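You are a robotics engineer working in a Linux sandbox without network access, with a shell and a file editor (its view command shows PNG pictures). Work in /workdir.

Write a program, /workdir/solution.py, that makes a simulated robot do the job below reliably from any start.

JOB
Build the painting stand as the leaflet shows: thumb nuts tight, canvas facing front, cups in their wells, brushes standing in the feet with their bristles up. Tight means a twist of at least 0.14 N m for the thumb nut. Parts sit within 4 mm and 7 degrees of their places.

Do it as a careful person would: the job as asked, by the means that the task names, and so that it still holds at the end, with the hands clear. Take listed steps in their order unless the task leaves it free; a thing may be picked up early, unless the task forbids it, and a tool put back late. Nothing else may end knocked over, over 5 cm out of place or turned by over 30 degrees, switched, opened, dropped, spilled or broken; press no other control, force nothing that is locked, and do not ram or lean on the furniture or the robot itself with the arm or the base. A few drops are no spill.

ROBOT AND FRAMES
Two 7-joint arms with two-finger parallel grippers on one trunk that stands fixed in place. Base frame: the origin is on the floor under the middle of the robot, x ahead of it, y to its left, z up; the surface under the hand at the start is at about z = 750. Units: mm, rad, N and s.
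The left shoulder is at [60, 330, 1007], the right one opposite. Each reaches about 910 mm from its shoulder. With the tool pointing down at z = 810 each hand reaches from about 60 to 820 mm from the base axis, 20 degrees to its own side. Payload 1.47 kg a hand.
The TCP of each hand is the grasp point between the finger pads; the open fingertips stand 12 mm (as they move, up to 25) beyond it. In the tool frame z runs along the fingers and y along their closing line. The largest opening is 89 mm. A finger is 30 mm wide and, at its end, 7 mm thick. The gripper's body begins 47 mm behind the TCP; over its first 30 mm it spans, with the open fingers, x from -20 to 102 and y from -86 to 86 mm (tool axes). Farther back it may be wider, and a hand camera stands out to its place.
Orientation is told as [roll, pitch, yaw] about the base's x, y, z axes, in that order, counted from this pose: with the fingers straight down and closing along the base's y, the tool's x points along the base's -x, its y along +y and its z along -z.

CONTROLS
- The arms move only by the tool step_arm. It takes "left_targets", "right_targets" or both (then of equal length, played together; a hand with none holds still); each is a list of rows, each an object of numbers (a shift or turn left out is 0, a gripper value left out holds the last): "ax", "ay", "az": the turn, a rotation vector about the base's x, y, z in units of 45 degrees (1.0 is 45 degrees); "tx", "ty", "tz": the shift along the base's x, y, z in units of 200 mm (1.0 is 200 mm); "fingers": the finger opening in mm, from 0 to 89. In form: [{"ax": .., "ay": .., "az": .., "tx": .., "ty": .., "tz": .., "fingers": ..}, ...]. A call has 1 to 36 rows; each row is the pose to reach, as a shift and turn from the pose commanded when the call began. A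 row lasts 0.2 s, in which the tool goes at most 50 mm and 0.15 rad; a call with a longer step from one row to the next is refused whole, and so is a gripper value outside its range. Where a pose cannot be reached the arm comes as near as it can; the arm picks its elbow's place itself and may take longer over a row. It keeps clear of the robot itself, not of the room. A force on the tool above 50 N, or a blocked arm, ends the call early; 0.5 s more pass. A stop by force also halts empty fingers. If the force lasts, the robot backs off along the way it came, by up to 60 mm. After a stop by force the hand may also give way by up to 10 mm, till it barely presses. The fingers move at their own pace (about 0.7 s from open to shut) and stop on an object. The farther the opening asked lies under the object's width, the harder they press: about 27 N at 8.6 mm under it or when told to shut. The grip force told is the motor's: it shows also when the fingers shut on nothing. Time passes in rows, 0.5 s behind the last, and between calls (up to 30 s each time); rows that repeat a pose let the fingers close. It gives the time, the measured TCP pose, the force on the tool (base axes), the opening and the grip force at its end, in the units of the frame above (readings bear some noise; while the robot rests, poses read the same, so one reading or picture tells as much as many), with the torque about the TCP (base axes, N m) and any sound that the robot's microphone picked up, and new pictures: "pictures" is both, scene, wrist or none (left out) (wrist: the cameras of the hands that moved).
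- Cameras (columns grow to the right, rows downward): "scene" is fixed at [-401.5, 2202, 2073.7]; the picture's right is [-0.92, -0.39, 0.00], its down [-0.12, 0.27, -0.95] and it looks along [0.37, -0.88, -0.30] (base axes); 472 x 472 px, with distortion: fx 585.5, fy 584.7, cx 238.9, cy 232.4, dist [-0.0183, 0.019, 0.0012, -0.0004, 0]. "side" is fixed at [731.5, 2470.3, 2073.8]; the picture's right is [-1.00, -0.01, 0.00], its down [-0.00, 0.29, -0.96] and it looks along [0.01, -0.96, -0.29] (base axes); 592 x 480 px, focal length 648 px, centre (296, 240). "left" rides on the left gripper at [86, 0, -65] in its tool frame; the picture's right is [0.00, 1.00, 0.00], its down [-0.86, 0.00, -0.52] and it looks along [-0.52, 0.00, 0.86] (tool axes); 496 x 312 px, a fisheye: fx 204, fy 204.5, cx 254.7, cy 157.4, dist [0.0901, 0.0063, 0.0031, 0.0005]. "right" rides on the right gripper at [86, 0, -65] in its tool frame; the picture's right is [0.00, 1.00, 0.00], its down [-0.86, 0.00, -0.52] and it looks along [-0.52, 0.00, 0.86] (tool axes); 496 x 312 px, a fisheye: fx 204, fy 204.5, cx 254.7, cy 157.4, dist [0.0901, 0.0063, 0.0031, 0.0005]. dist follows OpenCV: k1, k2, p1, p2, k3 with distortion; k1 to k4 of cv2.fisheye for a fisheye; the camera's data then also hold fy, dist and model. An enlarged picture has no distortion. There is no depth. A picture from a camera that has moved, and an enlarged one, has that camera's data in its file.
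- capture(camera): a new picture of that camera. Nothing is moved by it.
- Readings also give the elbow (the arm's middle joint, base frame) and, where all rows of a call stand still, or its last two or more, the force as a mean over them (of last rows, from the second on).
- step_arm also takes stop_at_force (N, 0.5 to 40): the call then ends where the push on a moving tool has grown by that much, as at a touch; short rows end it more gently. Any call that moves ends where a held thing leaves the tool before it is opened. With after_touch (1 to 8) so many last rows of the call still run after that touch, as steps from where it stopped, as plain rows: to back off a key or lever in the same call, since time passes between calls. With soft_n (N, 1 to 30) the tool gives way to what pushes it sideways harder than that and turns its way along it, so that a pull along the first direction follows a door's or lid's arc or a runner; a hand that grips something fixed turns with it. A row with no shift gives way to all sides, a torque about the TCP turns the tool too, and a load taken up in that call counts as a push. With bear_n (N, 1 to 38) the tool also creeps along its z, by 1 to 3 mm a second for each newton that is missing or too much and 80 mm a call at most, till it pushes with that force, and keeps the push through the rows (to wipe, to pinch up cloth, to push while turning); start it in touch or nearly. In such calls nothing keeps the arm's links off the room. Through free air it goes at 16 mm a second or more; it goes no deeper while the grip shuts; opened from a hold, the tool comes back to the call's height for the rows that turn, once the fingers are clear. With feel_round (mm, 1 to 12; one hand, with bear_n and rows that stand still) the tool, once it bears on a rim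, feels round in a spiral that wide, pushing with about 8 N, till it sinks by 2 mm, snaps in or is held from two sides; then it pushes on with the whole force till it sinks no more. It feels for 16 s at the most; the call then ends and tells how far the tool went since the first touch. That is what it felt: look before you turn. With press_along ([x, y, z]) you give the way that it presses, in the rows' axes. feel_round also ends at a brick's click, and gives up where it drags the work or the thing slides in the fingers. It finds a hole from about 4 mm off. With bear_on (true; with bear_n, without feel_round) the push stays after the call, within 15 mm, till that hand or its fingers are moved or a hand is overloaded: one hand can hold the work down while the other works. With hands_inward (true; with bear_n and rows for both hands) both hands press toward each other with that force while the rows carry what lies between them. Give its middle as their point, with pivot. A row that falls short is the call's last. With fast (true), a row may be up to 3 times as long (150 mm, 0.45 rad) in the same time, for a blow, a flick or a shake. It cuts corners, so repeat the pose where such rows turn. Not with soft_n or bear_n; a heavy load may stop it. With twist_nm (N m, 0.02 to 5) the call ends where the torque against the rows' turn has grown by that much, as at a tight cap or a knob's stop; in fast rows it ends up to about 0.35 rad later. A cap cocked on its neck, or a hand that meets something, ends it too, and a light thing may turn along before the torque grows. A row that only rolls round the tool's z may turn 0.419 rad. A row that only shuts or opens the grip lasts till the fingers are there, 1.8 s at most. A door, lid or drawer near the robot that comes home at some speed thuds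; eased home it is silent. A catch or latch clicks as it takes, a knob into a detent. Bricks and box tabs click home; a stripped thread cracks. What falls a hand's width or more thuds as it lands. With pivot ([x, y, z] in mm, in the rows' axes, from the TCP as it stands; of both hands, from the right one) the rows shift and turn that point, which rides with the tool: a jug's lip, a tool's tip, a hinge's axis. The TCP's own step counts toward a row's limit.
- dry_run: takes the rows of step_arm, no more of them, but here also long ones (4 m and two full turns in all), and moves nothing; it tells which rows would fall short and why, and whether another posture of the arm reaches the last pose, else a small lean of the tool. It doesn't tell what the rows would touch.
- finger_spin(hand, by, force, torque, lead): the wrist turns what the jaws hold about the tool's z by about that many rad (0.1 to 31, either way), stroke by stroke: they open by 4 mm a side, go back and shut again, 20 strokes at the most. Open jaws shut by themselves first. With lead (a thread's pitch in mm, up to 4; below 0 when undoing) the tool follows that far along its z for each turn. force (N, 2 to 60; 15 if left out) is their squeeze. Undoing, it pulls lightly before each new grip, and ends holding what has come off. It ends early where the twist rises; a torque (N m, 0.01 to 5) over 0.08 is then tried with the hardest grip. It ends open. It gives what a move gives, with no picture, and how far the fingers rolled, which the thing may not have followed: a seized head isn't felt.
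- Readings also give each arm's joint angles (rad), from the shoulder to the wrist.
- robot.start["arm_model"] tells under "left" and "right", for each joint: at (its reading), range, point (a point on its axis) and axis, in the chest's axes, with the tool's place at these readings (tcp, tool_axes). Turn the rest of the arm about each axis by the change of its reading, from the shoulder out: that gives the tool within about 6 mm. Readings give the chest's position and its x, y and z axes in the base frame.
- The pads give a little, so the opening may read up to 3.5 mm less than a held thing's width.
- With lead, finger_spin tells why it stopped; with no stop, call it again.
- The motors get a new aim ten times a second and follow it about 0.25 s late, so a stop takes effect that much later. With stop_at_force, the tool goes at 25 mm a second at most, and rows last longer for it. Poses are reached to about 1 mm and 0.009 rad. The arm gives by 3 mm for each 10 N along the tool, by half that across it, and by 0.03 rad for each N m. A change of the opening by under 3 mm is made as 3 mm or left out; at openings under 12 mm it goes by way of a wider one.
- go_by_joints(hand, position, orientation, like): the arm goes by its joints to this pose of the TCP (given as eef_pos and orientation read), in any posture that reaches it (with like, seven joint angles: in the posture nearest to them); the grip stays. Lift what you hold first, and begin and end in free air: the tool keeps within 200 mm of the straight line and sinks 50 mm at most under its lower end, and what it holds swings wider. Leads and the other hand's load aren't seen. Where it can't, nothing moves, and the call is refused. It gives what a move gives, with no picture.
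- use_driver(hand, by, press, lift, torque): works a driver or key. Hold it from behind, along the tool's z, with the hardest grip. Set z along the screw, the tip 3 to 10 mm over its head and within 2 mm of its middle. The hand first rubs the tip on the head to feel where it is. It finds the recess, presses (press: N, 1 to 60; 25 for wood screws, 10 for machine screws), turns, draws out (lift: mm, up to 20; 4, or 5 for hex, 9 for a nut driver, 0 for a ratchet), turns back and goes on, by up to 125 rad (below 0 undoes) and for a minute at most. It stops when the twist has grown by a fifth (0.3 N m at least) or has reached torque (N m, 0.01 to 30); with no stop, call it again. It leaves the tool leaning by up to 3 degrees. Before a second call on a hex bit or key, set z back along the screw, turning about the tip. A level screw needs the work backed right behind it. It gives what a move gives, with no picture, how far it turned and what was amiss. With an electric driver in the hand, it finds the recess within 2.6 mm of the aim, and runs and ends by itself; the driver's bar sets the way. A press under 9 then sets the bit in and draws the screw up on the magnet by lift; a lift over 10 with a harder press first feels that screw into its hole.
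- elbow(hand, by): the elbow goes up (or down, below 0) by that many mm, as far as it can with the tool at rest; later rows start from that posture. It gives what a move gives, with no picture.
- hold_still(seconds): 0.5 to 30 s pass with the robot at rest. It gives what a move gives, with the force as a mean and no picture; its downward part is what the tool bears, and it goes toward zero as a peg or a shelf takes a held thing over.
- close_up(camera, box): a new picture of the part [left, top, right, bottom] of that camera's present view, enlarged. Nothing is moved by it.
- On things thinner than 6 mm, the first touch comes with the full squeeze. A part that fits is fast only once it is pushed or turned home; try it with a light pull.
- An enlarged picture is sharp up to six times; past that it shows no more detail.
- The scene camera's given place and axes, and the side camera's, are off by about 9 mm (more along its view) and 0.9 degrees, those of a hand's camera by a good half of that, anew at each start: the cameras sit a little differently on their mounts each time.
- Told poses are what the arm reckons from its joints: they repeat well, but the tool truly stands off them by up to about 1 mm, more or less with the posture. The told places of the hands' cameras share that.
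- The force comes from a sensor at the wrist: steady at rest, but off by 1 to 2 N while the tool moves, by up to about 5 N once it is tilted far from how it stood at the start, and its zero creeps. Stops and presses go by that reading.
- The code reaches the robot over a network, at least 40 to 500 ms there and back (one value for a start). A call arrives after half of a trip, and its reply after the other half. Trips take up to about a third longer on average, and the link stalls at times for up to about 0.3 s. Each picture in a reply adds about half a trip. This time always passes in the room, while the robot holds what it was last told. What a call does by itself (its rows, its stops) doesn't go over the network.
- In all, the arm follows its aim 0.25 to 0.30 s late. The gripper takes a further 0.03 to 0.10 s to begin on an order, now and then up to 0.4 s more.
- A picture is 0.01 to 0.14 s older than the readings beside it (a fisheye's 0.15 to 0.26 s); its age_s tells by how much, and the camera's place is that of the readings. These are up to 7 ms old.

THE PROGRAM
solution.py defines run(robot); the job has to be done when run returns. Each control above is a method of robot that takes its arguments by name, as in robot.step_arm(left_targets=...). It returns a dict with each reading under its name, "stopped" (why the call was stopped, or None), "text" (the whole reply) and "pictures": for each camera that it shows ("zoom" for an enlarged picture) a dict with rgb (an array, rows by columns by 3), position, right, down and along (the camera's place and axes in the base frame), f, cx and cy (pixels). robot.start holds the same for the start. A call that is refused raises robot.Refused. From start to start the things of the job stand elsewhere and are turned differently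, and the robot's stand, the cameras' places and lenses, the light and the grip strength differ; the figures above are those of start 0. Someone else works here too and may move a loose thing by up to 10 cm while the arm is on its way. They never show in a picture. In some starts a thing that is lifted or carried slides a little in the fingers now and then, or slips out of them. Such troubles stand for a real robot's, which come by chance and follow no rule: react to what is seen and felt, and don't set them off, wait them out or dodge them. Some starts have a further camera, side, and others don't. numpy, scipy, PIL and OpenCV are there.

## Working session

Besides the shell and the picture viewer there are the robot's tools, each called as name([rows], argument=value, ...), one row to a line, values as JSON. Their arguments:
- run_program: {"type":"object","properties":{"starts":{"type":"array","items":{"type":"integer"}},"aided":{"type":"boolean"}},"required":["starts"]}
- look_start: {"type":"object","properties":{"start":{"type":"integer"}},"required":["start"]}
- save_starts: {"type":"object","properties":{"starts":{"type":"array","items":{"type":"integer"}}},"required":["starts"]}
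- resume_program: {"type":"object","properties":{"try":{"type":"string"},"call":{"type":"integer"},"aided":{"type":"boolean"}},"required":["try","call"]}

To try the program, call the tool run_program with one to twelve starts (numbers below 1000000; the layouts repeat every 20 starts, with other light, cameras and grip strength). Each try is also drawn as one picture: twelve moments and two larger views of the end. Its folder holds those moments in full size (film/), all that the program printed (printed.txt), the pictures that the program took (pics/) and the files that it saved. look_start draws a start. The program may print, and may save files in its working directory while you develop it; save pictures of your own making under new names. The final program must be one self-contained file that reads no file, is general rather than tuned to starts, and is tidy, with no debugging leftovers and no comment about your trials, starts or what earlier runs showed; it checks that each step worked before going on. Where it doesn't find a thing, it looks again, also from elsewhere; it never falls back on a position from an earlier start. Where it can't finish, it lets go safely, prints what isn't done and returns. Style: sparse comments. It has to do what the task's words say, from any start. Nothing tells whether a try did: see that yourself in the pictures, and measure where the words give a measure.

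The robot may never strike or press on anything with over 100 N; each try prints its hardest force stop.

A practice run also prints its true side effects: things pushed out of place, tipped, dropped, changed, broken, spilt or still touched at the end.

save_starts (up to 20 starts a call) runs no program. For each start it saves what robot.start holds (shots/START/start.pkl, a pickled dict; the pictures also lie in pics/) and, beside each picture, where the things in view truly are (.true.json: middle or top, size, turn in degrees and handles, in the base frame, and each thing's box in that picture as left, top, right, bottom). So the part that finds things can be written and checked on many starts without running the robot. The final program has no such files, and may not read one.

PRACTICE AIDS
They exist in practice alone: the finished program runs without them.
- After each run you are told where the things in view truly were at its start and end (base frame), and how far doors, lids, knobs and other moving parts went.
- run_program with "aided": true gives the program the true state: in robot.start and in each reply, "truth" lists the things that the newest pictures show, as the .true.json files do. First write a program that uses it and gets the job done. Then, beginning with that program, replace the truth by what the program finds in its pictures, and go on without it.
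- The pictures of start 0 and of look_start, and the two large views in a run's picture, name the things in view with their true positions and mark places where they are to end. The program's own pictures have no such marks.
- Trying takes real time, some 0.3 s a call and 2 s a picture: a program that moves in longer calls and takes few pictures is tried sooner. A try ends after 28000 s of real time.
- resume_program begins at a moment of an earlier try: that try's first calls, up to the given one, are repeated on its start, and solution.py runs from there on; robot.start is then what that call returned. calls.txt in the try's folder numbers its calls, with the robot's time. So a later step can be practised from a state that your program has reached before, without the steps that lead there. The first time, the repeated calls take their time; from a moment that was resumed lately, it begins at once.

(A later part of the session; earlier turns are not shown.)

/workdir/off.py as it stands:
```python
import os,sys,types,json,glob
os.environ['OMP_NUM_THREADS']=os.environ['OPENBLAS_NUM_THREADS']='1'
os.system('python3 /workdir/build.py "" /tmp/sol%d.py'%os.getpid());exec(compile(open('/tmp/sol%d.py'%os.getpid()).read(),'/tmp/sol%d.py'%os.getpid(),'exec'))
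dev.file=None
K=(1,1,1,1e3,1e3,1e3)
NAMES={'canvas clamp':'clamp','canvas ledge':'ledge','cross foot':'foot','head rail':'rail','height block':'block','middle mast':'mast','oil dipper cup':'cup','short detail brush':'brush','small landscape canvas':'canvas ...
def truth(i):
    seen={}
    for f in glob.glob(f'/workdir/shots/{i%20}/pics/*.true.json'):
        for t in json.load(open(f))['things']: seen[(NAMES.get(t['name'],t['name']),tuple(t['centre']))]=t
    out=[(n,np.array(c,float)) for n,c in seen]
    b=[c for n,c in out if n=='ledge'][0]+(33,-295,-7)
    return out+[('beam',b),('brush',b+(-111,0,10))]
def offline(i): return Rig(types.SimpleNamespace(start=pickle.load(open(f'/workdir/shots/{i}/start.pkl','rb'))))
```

```bash
cd /workdir && cat src/50_plan.py
```

```text
# ---------------------------------------------------------------- planning

LIFT, HOVER, GAPE = 40.0, 20.0, 10.0


class Part:
    """A part where it was last seen. It is sure if no other way of lying suits the pictures."""

    def __init__(self, kind, T):
        self.kind, self.T, self.lift = kind, T, LIFT
        self.built = self.flat = self.sure = self.inspected = False
        self.failed, self.home, self.hosts = [], None, []

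    def found_at(self, body):
        self.T, self.flat = body.T, body.flat
        self.sure = body.score > SURE and body.lead > 0.05 * body.count

    @property
    def boxes(self):
        return self.kind.solid.at(self.T)

    @property
    def place(self):
        return self.T[:3, 3]


class Room:
    """All that one arm has to keep clear of. The other arm counts at the given postures."""

    def __init__(self, arm, without=(), postures=None):
        self.arm, other = arm, arm.other
        self.things = Boxes.join([arm.rig.fixed, arm.rig.props]
                                 + [p.boxes for p in arm.rig.parts if p not in without and p is not arm.load])
        self.boxes, self.balls, self.radii = self.things, np.zeros((0, 3)), np.zeros(0)
        postures = [other.q] if postures is None else postures
        if len(postures):
            poses, balls = other.chain.spheres(np.array(postures))
            self.boxes += placed(other.boxes, poses)
            self.balls, self.radii = balls.reshape(-1, 3), np.tile(Chain.RADII, len(poses))

    def links(self, q):
        """How far the links stay from it all, per posture."""
        balls = self.arm.chain.spheres(q)[1][:, 4:]
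        radii = Chain.RADII[4:]
        gap = (self.boxes.distance(balls.reshape(-1, 3)).min(1).reshape(len(balls), -1) - radii).min(1)
        mutual = norm(balls[:, :, None] - self.balls) - radii[:, None] - self.radii
        return np.minimum(gap, mutual.min((1, 2), initial=99) - 10)

    def gaps(self, q, body):
        """How far the links, and the boxes that ride on the tool, stay from it all and from the arm itself."""
        poses, balls = self.arm.chain.spheres(q)
        local = (balls[:, :11] - poses[:, None, :3, 3]) @ poses[:, :3, :3]
        own = body.distance(local.reshape(-1, 3)).min(1).reshape(len(q), -1) - Chain.RADII[:11] + 10
        gap = np.minimum(np.minimum(self.links(q) - 5, own.min(1)), gaps_at(body, poses, self.boxes).min(1))
        if len(self.balls):
            local = (self.balls - poses[:, None, :3, 3]) @ poses[:, :3, :3]
            theirs = body.distance(local.reshape(-1, 3)).min(1).reshape(len(q), -1) - self.radii - 8
            gap = np.minimum(gap, theirs.min(1))
        return gap


def route(arm, goal, room, margin):
    """Postures that lead to the goal by straight moves of the joints, or None. Away from its ends it keeps the margin."""
    chain, body = arm.chain, arm.boxes
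    ends = np.array([arm.q, goal])
    ends_at = chain.forward(ends)[0]
    end_gaps = room.gaps(ends, body)
    reach = norm(body.corners()).max()
    low = np.minimum(ends_at[:, :2, 3].min(0) - 30, arm.rig.middle[:2] - (150, 450))
    high = np.maximum(ends_at[:, :2, 3].max(0) + 30, arm.rig.middle[:2] + (150, 450))

    def clear(q):
        poses = chain.forward(q)[0]
        off = norm(poses[:, None, :3, 3] - ends_at[:, :3, 3])
        need = np.minimum((np.minimum(end_gaps - 1, 0.7 * end_gaps) + 0.15 * off).min(1), margin)
        over_table = ((poses[:, :2, 3] > low) & (poses[:, :2, 3] < high)).all(1)
        return (room.gaps(q, body) > need) & (over_table | (arm.load is None))

    def passable(a, b):
        poses, balls = chain.spheres(np.linspace(a, b, 7))
        length = max(norm(np.diff(balls, axis=0)).sum(0).max(), norm(np.diff(poses[:, :3, 3], axis=0)).sum()
                     + reach * sum(norm(twist_between(A, B)[3:]) for A, B in zip(poses, poses[1:])))
        q = np.linspace(a, b, int(length / 14) + 3)[1:-1]
        return all(clear(part).all() for part in (q[2::5], q) if len(part))

    nodes, known = ends, {}
    random = np.random.default_rng(0)
    for scatter in (0, 0.15, 0.35, 0.7, None):
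        cost = np.abs((nodes[:, None] - nodes) * (1, 1, 1, 1, 0.7, 0.7, 0.5)).max(2) + 0.25 * norm(nodes[:, None] - nodes) + 0.6
        for _ in range(250):
            for (i, j), good in known.items():
                if not good:
                    cost[i, j] = cost[j, i] = 0
            before = dijkstra(cost, indices=1, return_predecessors=True)[1]
            if before[0] < 0:
                break
            path = [0]
            while path[-1] != 1:
                path.append(before[path[-1]])
            for edge in zip(path, path[1:]):
                if edge not in known:
                    known[edge] = passable(*nodes[list(edge)])
                if not known[edge]:
                    break
            else:
                return list(nodes[path[1:]])
        if scatter is None:
            return None
        q = np.r_[np.repeat(np.linspace(arm.q, goal, 5), 8, 0), np.repeat(ends, 12, 0)]
        q += scatter * random.normal(size=q.shape) * np.repeat((1, 0.3), (40, 24))[:, None]
        poses = chain.forward(q)[0]
        poses[:40, :3, 3] += np.tile([(0, 0, 40), (0, 0, 90), (0, 0, 160), (-30, 0, 240), (-70, 0, 40), (-90, 0, 140),
                                      (-30, 110 * arm.side, 60), (-60, 200 * arm.side, 150)], (5, 1))
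        poses[40:, :3, 3] += random.normal(size=(24, 3)) * 35 + 30 * (Z - poses[40:, :3, 2])
        q = np.clip(chain.solve(poses, q, 8)[0], chain.low + 0.1, chain.high - 0.1)
        nodes = np.r_[nodes, q[clear(q)]]


def travel(arm, goal):
    room = Room(arm)
    path = route(arm, goal, room, 20) or route(arm, goal, room, 8)
    if path is None:
        raise NoWay(f'the {arm.name} arm finds no free way')
    for q in path:
        pieces = int(np.abs((q - arm.q) * (1, 1, 1, 1, 0.7, 0.7, 0.35)).max() / 1.0) + 1
        for stop in np.linspace(arm.q, q, pieces + 1)[1:]:
            if arm.swing(stop):
                raise Trouble(f'the {arm.name} arm was stopped on its way')


def reachable(arm, poses, room, near):
    """For each pose the postures that keep the links clear, with their costs."""
    q, cost = arm.chain.postures(poses, near)
    found = np.isfinite(cost)
    if found.any():
        gap = room.links(q[found])
        cost[found] += np.where(gap > 12, np.maximum(40 - gap, 0) / 30, np.inf)
    return q, cost


def strides(q, near):
    return np.abs(q - near) @ (0.25, 0.25, 0.2, 0.2, 0.15, 0.15, 0.06)


def sphere_of_eyes(elevations, distances, step=22.5):
    return np.array([d * np.array([np.cos(e) * np.cos(a), np.cos(e) * np.sin(a), np.sin(e)])
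                     for d in distances for e in np.array(elevations) * DEG for a in np.arange(0, 360, step) * DEG])


def vantages(arm, spot, eyes, costs, room, sights=None):
    """Postures, best first, that put the camera at one of the eyes and show the spot."""
    order = np.argsort(costs)[:70]
    poses, total = [], []
    for k in order[np.isfinite(costs[order])]:
        along = unit(spot - eyes[k])
        right = unit(cross(Z, along))
        for roll in (0, 35, -35, 80, -80, 180):
            for dip in (0, -22):
                camera = np.c_[right, cross(along, right), along] @ turn(roll * DEG * Z) @ turn(dip * DEG * X)
                poses.append(pose(eyes[k], camera) @ inv(CAMERA))
                total.append(costs[k] + 0.002 * abs(roll) + 0.005 * abs(dip))
    if not poses:
        return
    poses, total = np.array(poses), np.array(total)
    total += 0.6 * angle(poses[:, :3, 2], -Z) ** 2
    body = hand_boxes(OPEN)
    found = []
    for batch in np.array_split(np.argsort(total), len(total) // 40 + 1):
        batch = batch[gaps_at(body, poses[batch], room.boxes).min(1) > 18]
        if sights is not None:
            batch = [k for k in batch if blind_boxes(OPEN).at(poses[k]).hides(sights, apply(poses[k], CAMERA[:3, 3])).mean() < 0.3]
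        if len(batch):
            q, cost = reachable(arm, poses[batch], room, arm.q)
            cost += strides(q, arm.q)
            best = cost.argmin(1)
            q, cost = q[np.arange(len(q)), best], 0.5 * cost.min(1) + total[batch]
            found += [(c, p) for c, p, gap in zip(cost, q, room.gaps(q, body)) if np.isfinite(c) and gap > 12]
        if len(found) >= 16:
            yield from (p for _, p in sorted(found, key=lambda f: f[0]))
            found = []
    yield from (p for _, p in sorted(found, key=lambda f: f[0]))


def in_sight(part, spots, radius, eyes, blind):
    """Per eye, how much of the part's edges near the spots is in view."""
    amounts = []
    for eye in eyes:
        P, _, out, weight, kind = part.kind.seen_from(apply(inv(part.T), eye), 600)
        P = apply(part.T, P + 0.3 * out)
        near = norm(P[:, None] - spots).min(1) < radius
        amounts.append((weight * np.where(kind == 1, 0.3, 1))[near][~blind.hides(P[near], eye)].sum())
    return np.array(amounts)


def grid_on(faces, axis, spacing, most):
    """Points in the middle plane of a pinch."""
    points = []
    for centre, half in zip(faces.centre, faces.half):
        counts = [1 if k == axis else int(min(2 * h / spacing, most)) // 2 * 2 + 1 for k, h in enumerate(half)]
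        points += [centre + half * p for p in itertools.product(*[(2 * np.arange(n) + 1) / n - 1 for n in counts])]
    return np.array(points)


@functools.cache
def grasps_of(kind):
    """Tool poses in the part's frame, with widths, middles of the touch, and costs."""
    found = []
    for axis, faces in kind.pinches:
        across, u, v = np.roll(np.eye(3), -axis, 0)
        width = 2 * faces.half[0, axis]
        patch, sites = grid_on(faces, axis, 1.5, 70), grid_on(faces, axis, 10, 24)
        patch = patch[::len(patch) // 1200 * 2 + 1]
        if len(sites) > 45:
            sites = grid_on(faces, axis, 18, 8)
        for t in np.arange(0, 360, 7.5 if len(sites) < 10 else 15) * DEG:
            along = np.cos(t) * u + np.sin(t) * v
            side = cross(across, along)
            offsets = [deep * along + wide * side for deep in (-6, -3, 0, 0.9, 1.5, 2.7, 6, 10, 14)
                       for wide in ((0, -6, 6, -11, 11) if width == 26 and kind.round else (0,))]
            tips = (sites[:, None] + offsets).reshape(-1, 3)
            depth, aside = (tips @ along)[:, None] - patch @ along, (tips @ side)[:, None] - patch @ side
            touch = (depth > 0) & (depth < 30) & (np.abs(aside) < 15)
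            count = touch.sum(1) + 1e-9
            middle = touch @ patch / count[:, None]
            lever = np.sqrt(np.maximum(touch @ norm(patch) ** 2 / count - norm(middle) ** 2, 0.01))
            bite, lopsided = (touch * depth).sum(1) / count, np.abs((touch * aside).sum(1)) / count
            cost = 4 / lever + 3 / (bite + 0.01) + (lopsided / 11) ** 2
            good = (count > 2) & (bite > 1.3)
            for k in np.nonzero(good & (cost < cost[good].min(initial=9) + 2))[0]:
                found += [(pose(tips[k] - tip_of(width) * along, np.c_[cross(s * across, along), s * across, along]),
                           width, middle[k], cost[k] + 0.5 * kind.weight * norm(middle[k]) / lever[k]) for s in (1, -1)]
    poses, widths, middles, costs = (np.array(c) for c in zip(*found))
    free = gaps_at(PALM, poses, kind.solid, 8).min(1) > 6
    for width in np.unique(widths):
        free[widths == width] &= gaps_at(finger_boxes(width + 6)[:4], poses[widths == width], kind.solid, 3).min(1) > 1.7
    return poses[free], widths[free], middles[free], costs[free]


def hand_costs(poses, widths, boxes):
    """What it costs to have the open hand this close to the boxes; endless where it would touch."""
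    costs = np.zeros(len(poses))
    for width in np.unique(widths):
        which = np.nonzero(widths == width)[0]
        body = hand_boxes(width, GAPE)
        for some, least, fine in ((slice(0, 2), 1.2, 4.0), (slice(2, 4), 1.5, 5.0), (slice(4, None), 4.0, 14.0)):
            which = which[np.isfinite(costs[which])]
            gap = gaps_at(body[some], poses[which], boxes, fine).min(1, initial=fine)
            costs[which] += np.where(gap > least, ((fine - gap) / (fine - least)) ** 2, np.inf)
    return costs


def leaning(frames, grasps):
    """Per pose of the part and per grasp, what the hand's lean costs."""
    tilt = np.arccos(np.clip(-frames[:, 2, :3] @ grasps[:, :3, 2].T, -1, 1))
    roll = np.abs(frames[:, 2, :3] @ grasps[:, :3, 1].T)
    return np.where((tilt < 91 * DEG) & (roll < 0.98), 0.7 * tilt ** 2 + 4 * roll ** 2 + 3 * (roll > 0.75), np.inf)


class Plan:
    """How one arm takes a part and brings it to a goal that it nears from above by the stroke.
    With a giver, the other arm's plan, it takes the part from that arm."""

    def __init__(self, arm, part, start, grasp, width, goal, stroke):
        self.arm, self.part, self.start, self.grasp = arm, part, start, grasp
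        self.width, self.goal, self.stroke = width, goal, stroke
        self.pick = self.pick_way = self.put = self.put_way = self.cost = self.giver = None

    @property
    def shut(self):
        return max(self.width - 9, 0)

    def can_pick(self, room):
        at = self.start @ self.grasp
        self.pick_way = self.way_out(room, self.start, self.part.lift)
        if self.pick_way is not None:
            self.pick = posture_for(room, [pose(self.pick_way) @ at, at, raised(at, self.part.lift)], self.arm.q)
        return self.pick is not None

    def can_put(self, room, near):
        at = self.goal @ self.grasp
        self.put, self.put_way = None, self.way_out(room, self.goal, self.stroke + HOVER)
        if self.put_way is not None:
            hover = pose(self.goal[:3, :3] @ self.part.kind.aside) @ raised(at, self.stroke + HOVER)
            self.put = posture_for(room, [hover, raised(at, self.stroke), at, pose(self.put_way) @ at], near)
        return self.put is not None

    def way_out(self, room, T, rise):
        """A shift that takes the open hand clear of the part at T, if the hand can also rise with it from there."""
        at = T @ self.grasp
        sweep = np.array([at] + between(at, raised(at, rise), 15))
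        if not np.isfinite(hand_costs(sweep, np.full(len(sweep), self.width), room.things)).all():
            return None
        back = -at[:3, 2]
        shifts = [45 * unit(w) for w in (back, back + Z, Z, back * (1, 1, 0) + 0.3 * Z, back * (1, 1, 0) + 1e-3 * Z)]
        poses = np.array([pose(s * shift) @ at for shift in shifts for s in (0.2, 0.45, 0.7, 1)])
        gaps = gaps_at(hand_boxes(self.width + GAPE), poses, room.things + self.part.kind.solid.at(T), 10)
        gaps = gaps.min(1).reshape(len(shifts), -1)
        good = np.nonzero((gaps.min(1) > 1.6) & (gaps[:, -1] > 5.5))[0]
        return shifts[good[np.argmax(gaps[good, -1] - 0.3 * good)]] if len(good) else None


def best_plan(rig, part, goal, stroke=0.0, spots=np.zeros((1, 3))):
    """The best plan to bring the part to the goal, which is a seat if it has a stroke; or None."""
    kind = part.kind
    grasps, widths, middles, base = grasps_of(kind)
    turns = np.array(kind.turns)
    rooms = [Room(arm, [part], []) for arm in rig.arms]
    things = rooms[0].things
    ends = [part.T @ turns, goal @ turns]
    costs = [leaning(frames, grasps) for frames in ends]
    if stroke:
        held = turns[:, None] @ grasps
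        ways = (spots.mean(0) - (held @ CAMERA)[..., :3, 3])[..., None, :] @ (held @ CAMERA)[..., :3, :3]
        unseen = np.abs(np.arctan2(ways[..., 0, 1], ways[..., 0, 2])) > 38 * DEG
        costs[1] += kind.fancy(held, middles @ turns[:, :3, :3].transpose(0, 2, 1)) + 1.5 * unseen
    tilt_bound = base + costs[0].min(0) + costs[1].min(0)
    for frames, cost, lifts in zip(ends, costs, ((0,), np.linspace(0, stroke, int(stroke / 45) + 2))):
        for lift in lifts:
            hopeful = base + costs[0].min(0) + costs[1].min(0) < min(tilt_bound.min() + 12, 99)
            i, g = np.nonzero(np.isfinite(cost) & hopeful)
            near = things[things.distance(frames[:, :3, 3]).min(0) < 330]
            cost[i, g] += hand_costs(raised(frames[i] @ grasps[g], lift), widths[g], near) * (0.3 if lift else 1)
            cost[:, ~hopeful] = np.inf
    bound = base + costs[0].min(0) + costs[1].min(0)
    options = []
    for arm, room in zip(rig.arms, rooms):
        totals = []
        for frames, cost in zip(ends, costs):
            i, g = np.nonzero(np.isfinite(cost + bound))
            total = np.full(cost.shape, np.inf)
            if len(i):
                order = np.argsort(cost[i, g] + bound[g])
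                i, g = i[order], g[order]
                poses = frames[i] @ grasps[g]
                keys = np.c_[poses[:, :3, 1:3].reshape(-1, 6) / 0.3, poses[:, :3, 3] / 90].round()
                _, first, group = np.unique(keys, axis=0, return_index=True, return_inverse=True)
                ease = np.full(len(first), np.inf)
                tried = np.argsort(first)[:110]
                ease[tried] = reachable(arm, poses[first[tried]], room, arm.q)[1].min(1)
                total[i, g] = cost[i, g] + 0.6 * ease[group.ravel()]
                if stroke and frames is ends[1]:
                    total[i, g] += 2 * np.maximum(arm.side * poses[:, 1, 2] + 0.3, 0)
                for who, T in part.failed:
                    total[i, g] += 1.5 * (who is arm) * ((poses[:, :3, :3] * T[:3, :3]).sum((1, 2)) > 2.8)
            totals.append(total)
        for _ in range(3):
            i, j = totals[0].argmin(0), totals[1].argmin(0)
            total = base + totals[0].min(0) + totals[1].min(0)
            options += [(total[g], room, g, i[g], j[g]) for g in np.argsort(total)[:250] if np.isfinite(total[g])]
            totals[1][j, np.arange(len(j))] = np.inf
    tries = 0
    for cost, room, g, i, j in sorted(options, key=lambda o: o[0])[:700]:
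        plan = Plan(room.arm, part, ends[0][i] @ inv(turns[j]), turns[j] @ grasps[g], widths[g], goal, stroke)
        if plan.can_pick(room) and plan.can_put(room, plan.pick):
            plan.cost = cost
            return plan
        tries += plan.pick_way is not None
        if tries > 120:
            break
    return None


def posture_for(room, poses, near):
    """The best posture at the first pose from which rows can follow all the others."""
    arm = room.arm
    q, cost = reachable(arm, poses[0][None], room, near)
    q, cost = q[np.isfinite(cost)], cost[np.isfinite(cost)]
    if not len(q):
        return None
    path, good = arm.chain.follow(through(poses), q)
    good &= room.links(path.reshape(-1, 7)).reshape(len(q), -1).min(1) > 8
    cost = cost + strides(q, near) + 0.5 * arm.chain.strain(path).max(1)
    return q[np.where(good, cost, np.inf).argmin()] if good.any() else None
```

```bash
cd /workdir && cat fake.py && (time python3 fake.py 0 5 > f1.txt 2>&1 & time python3 fake.py 9 13 > f2.txt 2>&1; wait); tail -n 30 f1.txt f2.txt
```

```text
"""Kinematic dry run of the whole job, without vision."""
exec(open('/workdir/off.py').read())
import time
def load_rig(i):
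    f='/workdir/rigs/rig%d.pkl'%i
    if not os.path.exists(f):
        os.makedirs('/workdir/rigs',exist_ok=True)
        rig,sights=dev.load(sorted(glob.glob(f'/workdir/runs/0[1-9][0-9]_start{i}/k00[6-9]*_survey.pkl'))[0])
        rig.beam.T=rig.beam.home=pose(rig.beam.place,turn(turn_of(rig.beam.T)[2]*Z));rig.furnish();rig.props=Boxes();rig.parts=[rig.beam];rig.beam.hosts=[]
        for b in recognise(STOCK,sights,rig):
            p=Part(b.shape,b.T);p.found_at(b);p.sure=True;rig.parts.append(p)
            if b.flat and apply(b.T, p.kind.solid.corners())[:, 2].min() > rig.middle[2] + p.kind.perch - 3: rig.props+=p.kind.props_at(p.T)
        os.chdir('/tmp');dev.file='x';dev.keep('r%d'%i,rig);dev.file=None;os.system('mv k0000_r%d.pkl %s'%(i,f));os.chdir('/workdir')
    rig=dev.load(f)
    if rig.sheet is None:
        sights=dev.load(sorted(glob.glob(f'/workdir/runs/0[1-9][0-9]_start{i}/k0[01]*_survey.pkl'))[0])[1];rig.furnish()
        rig.sheet=place_of_sheet(sights[0][3:]+sights[2][3:],rig.level@pose((175,50,-BOARD)))[0]
        lg=dev.file;os.chdir('/tmp');dev.file='x';dev.keep('r%d'%i,rig);dev.file=lg;os.system('mv k0000_r%d.pkl %s'%(i,f));os.chdir('/workdir')
    for a in rig.arms: a.station=None
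    rig.furnish()
    return rig
notes=[]
def stub():
    def sync(a):
        if a.load: a.load.T=a.T@a.hold
    def rows(a,poses,fingers=None,**o):
        for T in poses:
            q,ok=a.chain.solve(T[None],a.q[None],12);a.q=q[0]
            if not ok[0]: notes.append('UNREACH');break
        a.T=poses[-1].copy() if len(poses) else a.T;a.aim=a.T.copy();sync(a)
        if fingers is not None: a.width=([p.width for p in G['plans'] if p.arm is a and p.shut==fingers]+[fingers])[0]
    def swing(a,q): a.q=q;a.T=a.chain.forward(q)[0][0];a.aim=a.T.copy();sync(a)
    def call(a,control,**k):
        for arm in a.rig.arms:
          T0=arm.T.copy()
          for r in k[arm.name+'_targets']:
            tw=np.r_[[r[x]*200 for x in('tx','ty','tz')],[r[x]*45*DEG for x in('ax','ay','az')]]
            c=pose(a.rig.arms[1].T[:3,3]+k['pivot']) if 'pivot' in k and arm is a.rig.arms[0] else c if 'pivot' in k else T0
            rows(arm,[nudged(c,tw)@inv(c)@T0])
        return {'stopped':None}
    Arm.call=call
    Arm.rows,Arm.swing,Arm.rest,Arm.close_ups=rows,swing,lambda a,s=0:0,lambda a,*g:[]
    def fit_(bodies,*a,**k):
        for b in bodies: b.score,b.count,b.worth=1.,100.,45.
        return []
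    G=globals();G['plans']=[]
    t0=G['take']
    def take_(p): G['plans']=[p]+G['plans'][:1];return t0(p)
    def tighten_(plan,seat): park(plan.arm.other);plan.arm.move(seat.frame()@inv(plan.arm.hold));return True
    def sits(seat,part,views): part.T=seat.frame();return True
    def set_down_(plan):
        travel(plan.arm,plan.put);plan.arm.move(plan.goal@inv(plan.arm.hold));let_go(plan);plan.part.flat=plan.part.sure=True
    def inspect_(rig,part):
        close_looks(rig,part);part.sure=True
        if not part.flat and apply(part.T,part.kind.solid.corners())[:,2].min()<rig.middle[2]+3 and np.abs(part.T[2,:3]).max()>0.99: part.T=laid_flat(part.kind,part.T,rig.ground(part.place))
        return True
    w0=G['watch']
    def watch_(*a):
        r=w0(*a)
        if not r: notes.append('unwatched')
        return r
    G['ATTEMPTS']=6
    def recover_(seat,plan,trouble,r=recover):
        if 'can not be gripped' in str(trouble): raise trouble
        r(seat,plan,trouble)
    G.update(recover=recover_,fit=fit_,take=take_,tighten=tighten_,sits_in=sits,measure=lambda *a:True,set_down=set_down_,inspect=inspect_,watch=watch_,OVER=0,print=lambda *a,**k:None)
    def log(*a,level=0):
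        if a[0]=='plan': notes.append(a[2][0].upper()+('-'+a[3][:3] if a[3]!='direct' else '')+'%.0f'%a[5]+(' tip%s z%s x%s'%(a[7],a[13].round(1),a[15].round(1)) if os.environ.get('V') else ''))
        if a[0] in('drag','roll'): notes.append(a[0]+(str(a[4].round()[:2])+a[6] if a[0]=='drag' else str(a[3].round())))
        if a[0] in('TROUBLE','STOPPED'): notes.append('<%s>'%a[-1])
    dev.log=log
say=print
if __name__=='__main__':
    rigs={i:load_rig(i) for i in map(int,sys.argv[1:])};stub()
    for i,rig in rigs.items():
        out=[];t00=time.process_time()
        for seat in leaflet(rig):
            t=time.process_time();notes.clear();fill(seat);t=time.process_time()-t
            if len(notes)>1 or t>25 or os.environ.get('V'): out.append('%s %s%s'%(seat.title,' '.join(notes),' (%.0fs)'%t if t>25 else ''))
            if seat.part is None:
                p=[p for p in rig.parts if p.kind is seat.kind and not p.built][0];p.T=seat.frame();seat.take_in(p)
            if os.environ.get('K'): os.chdir('/tmp');dev.file='x';dev.keep('f%d_%s'%(i,seat.title.replace(' ','_')),rig);dev.file=None
        say(i,'%.0fs'%(time.process_time()-t00),'; '.join(out),flush=True)
==> f1.txt <==
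0 50s 
5 55s right nut L-DET2 R3

==> f2.txt <==
9 58s right brush L-DET4 R3
13 62s right foot R-DET4 R5
real	1m51.013s
user	1m48.784s
sys	0m1.320s

real	2m5.594s
user	3m51.551s
sys	0m2.657s
```

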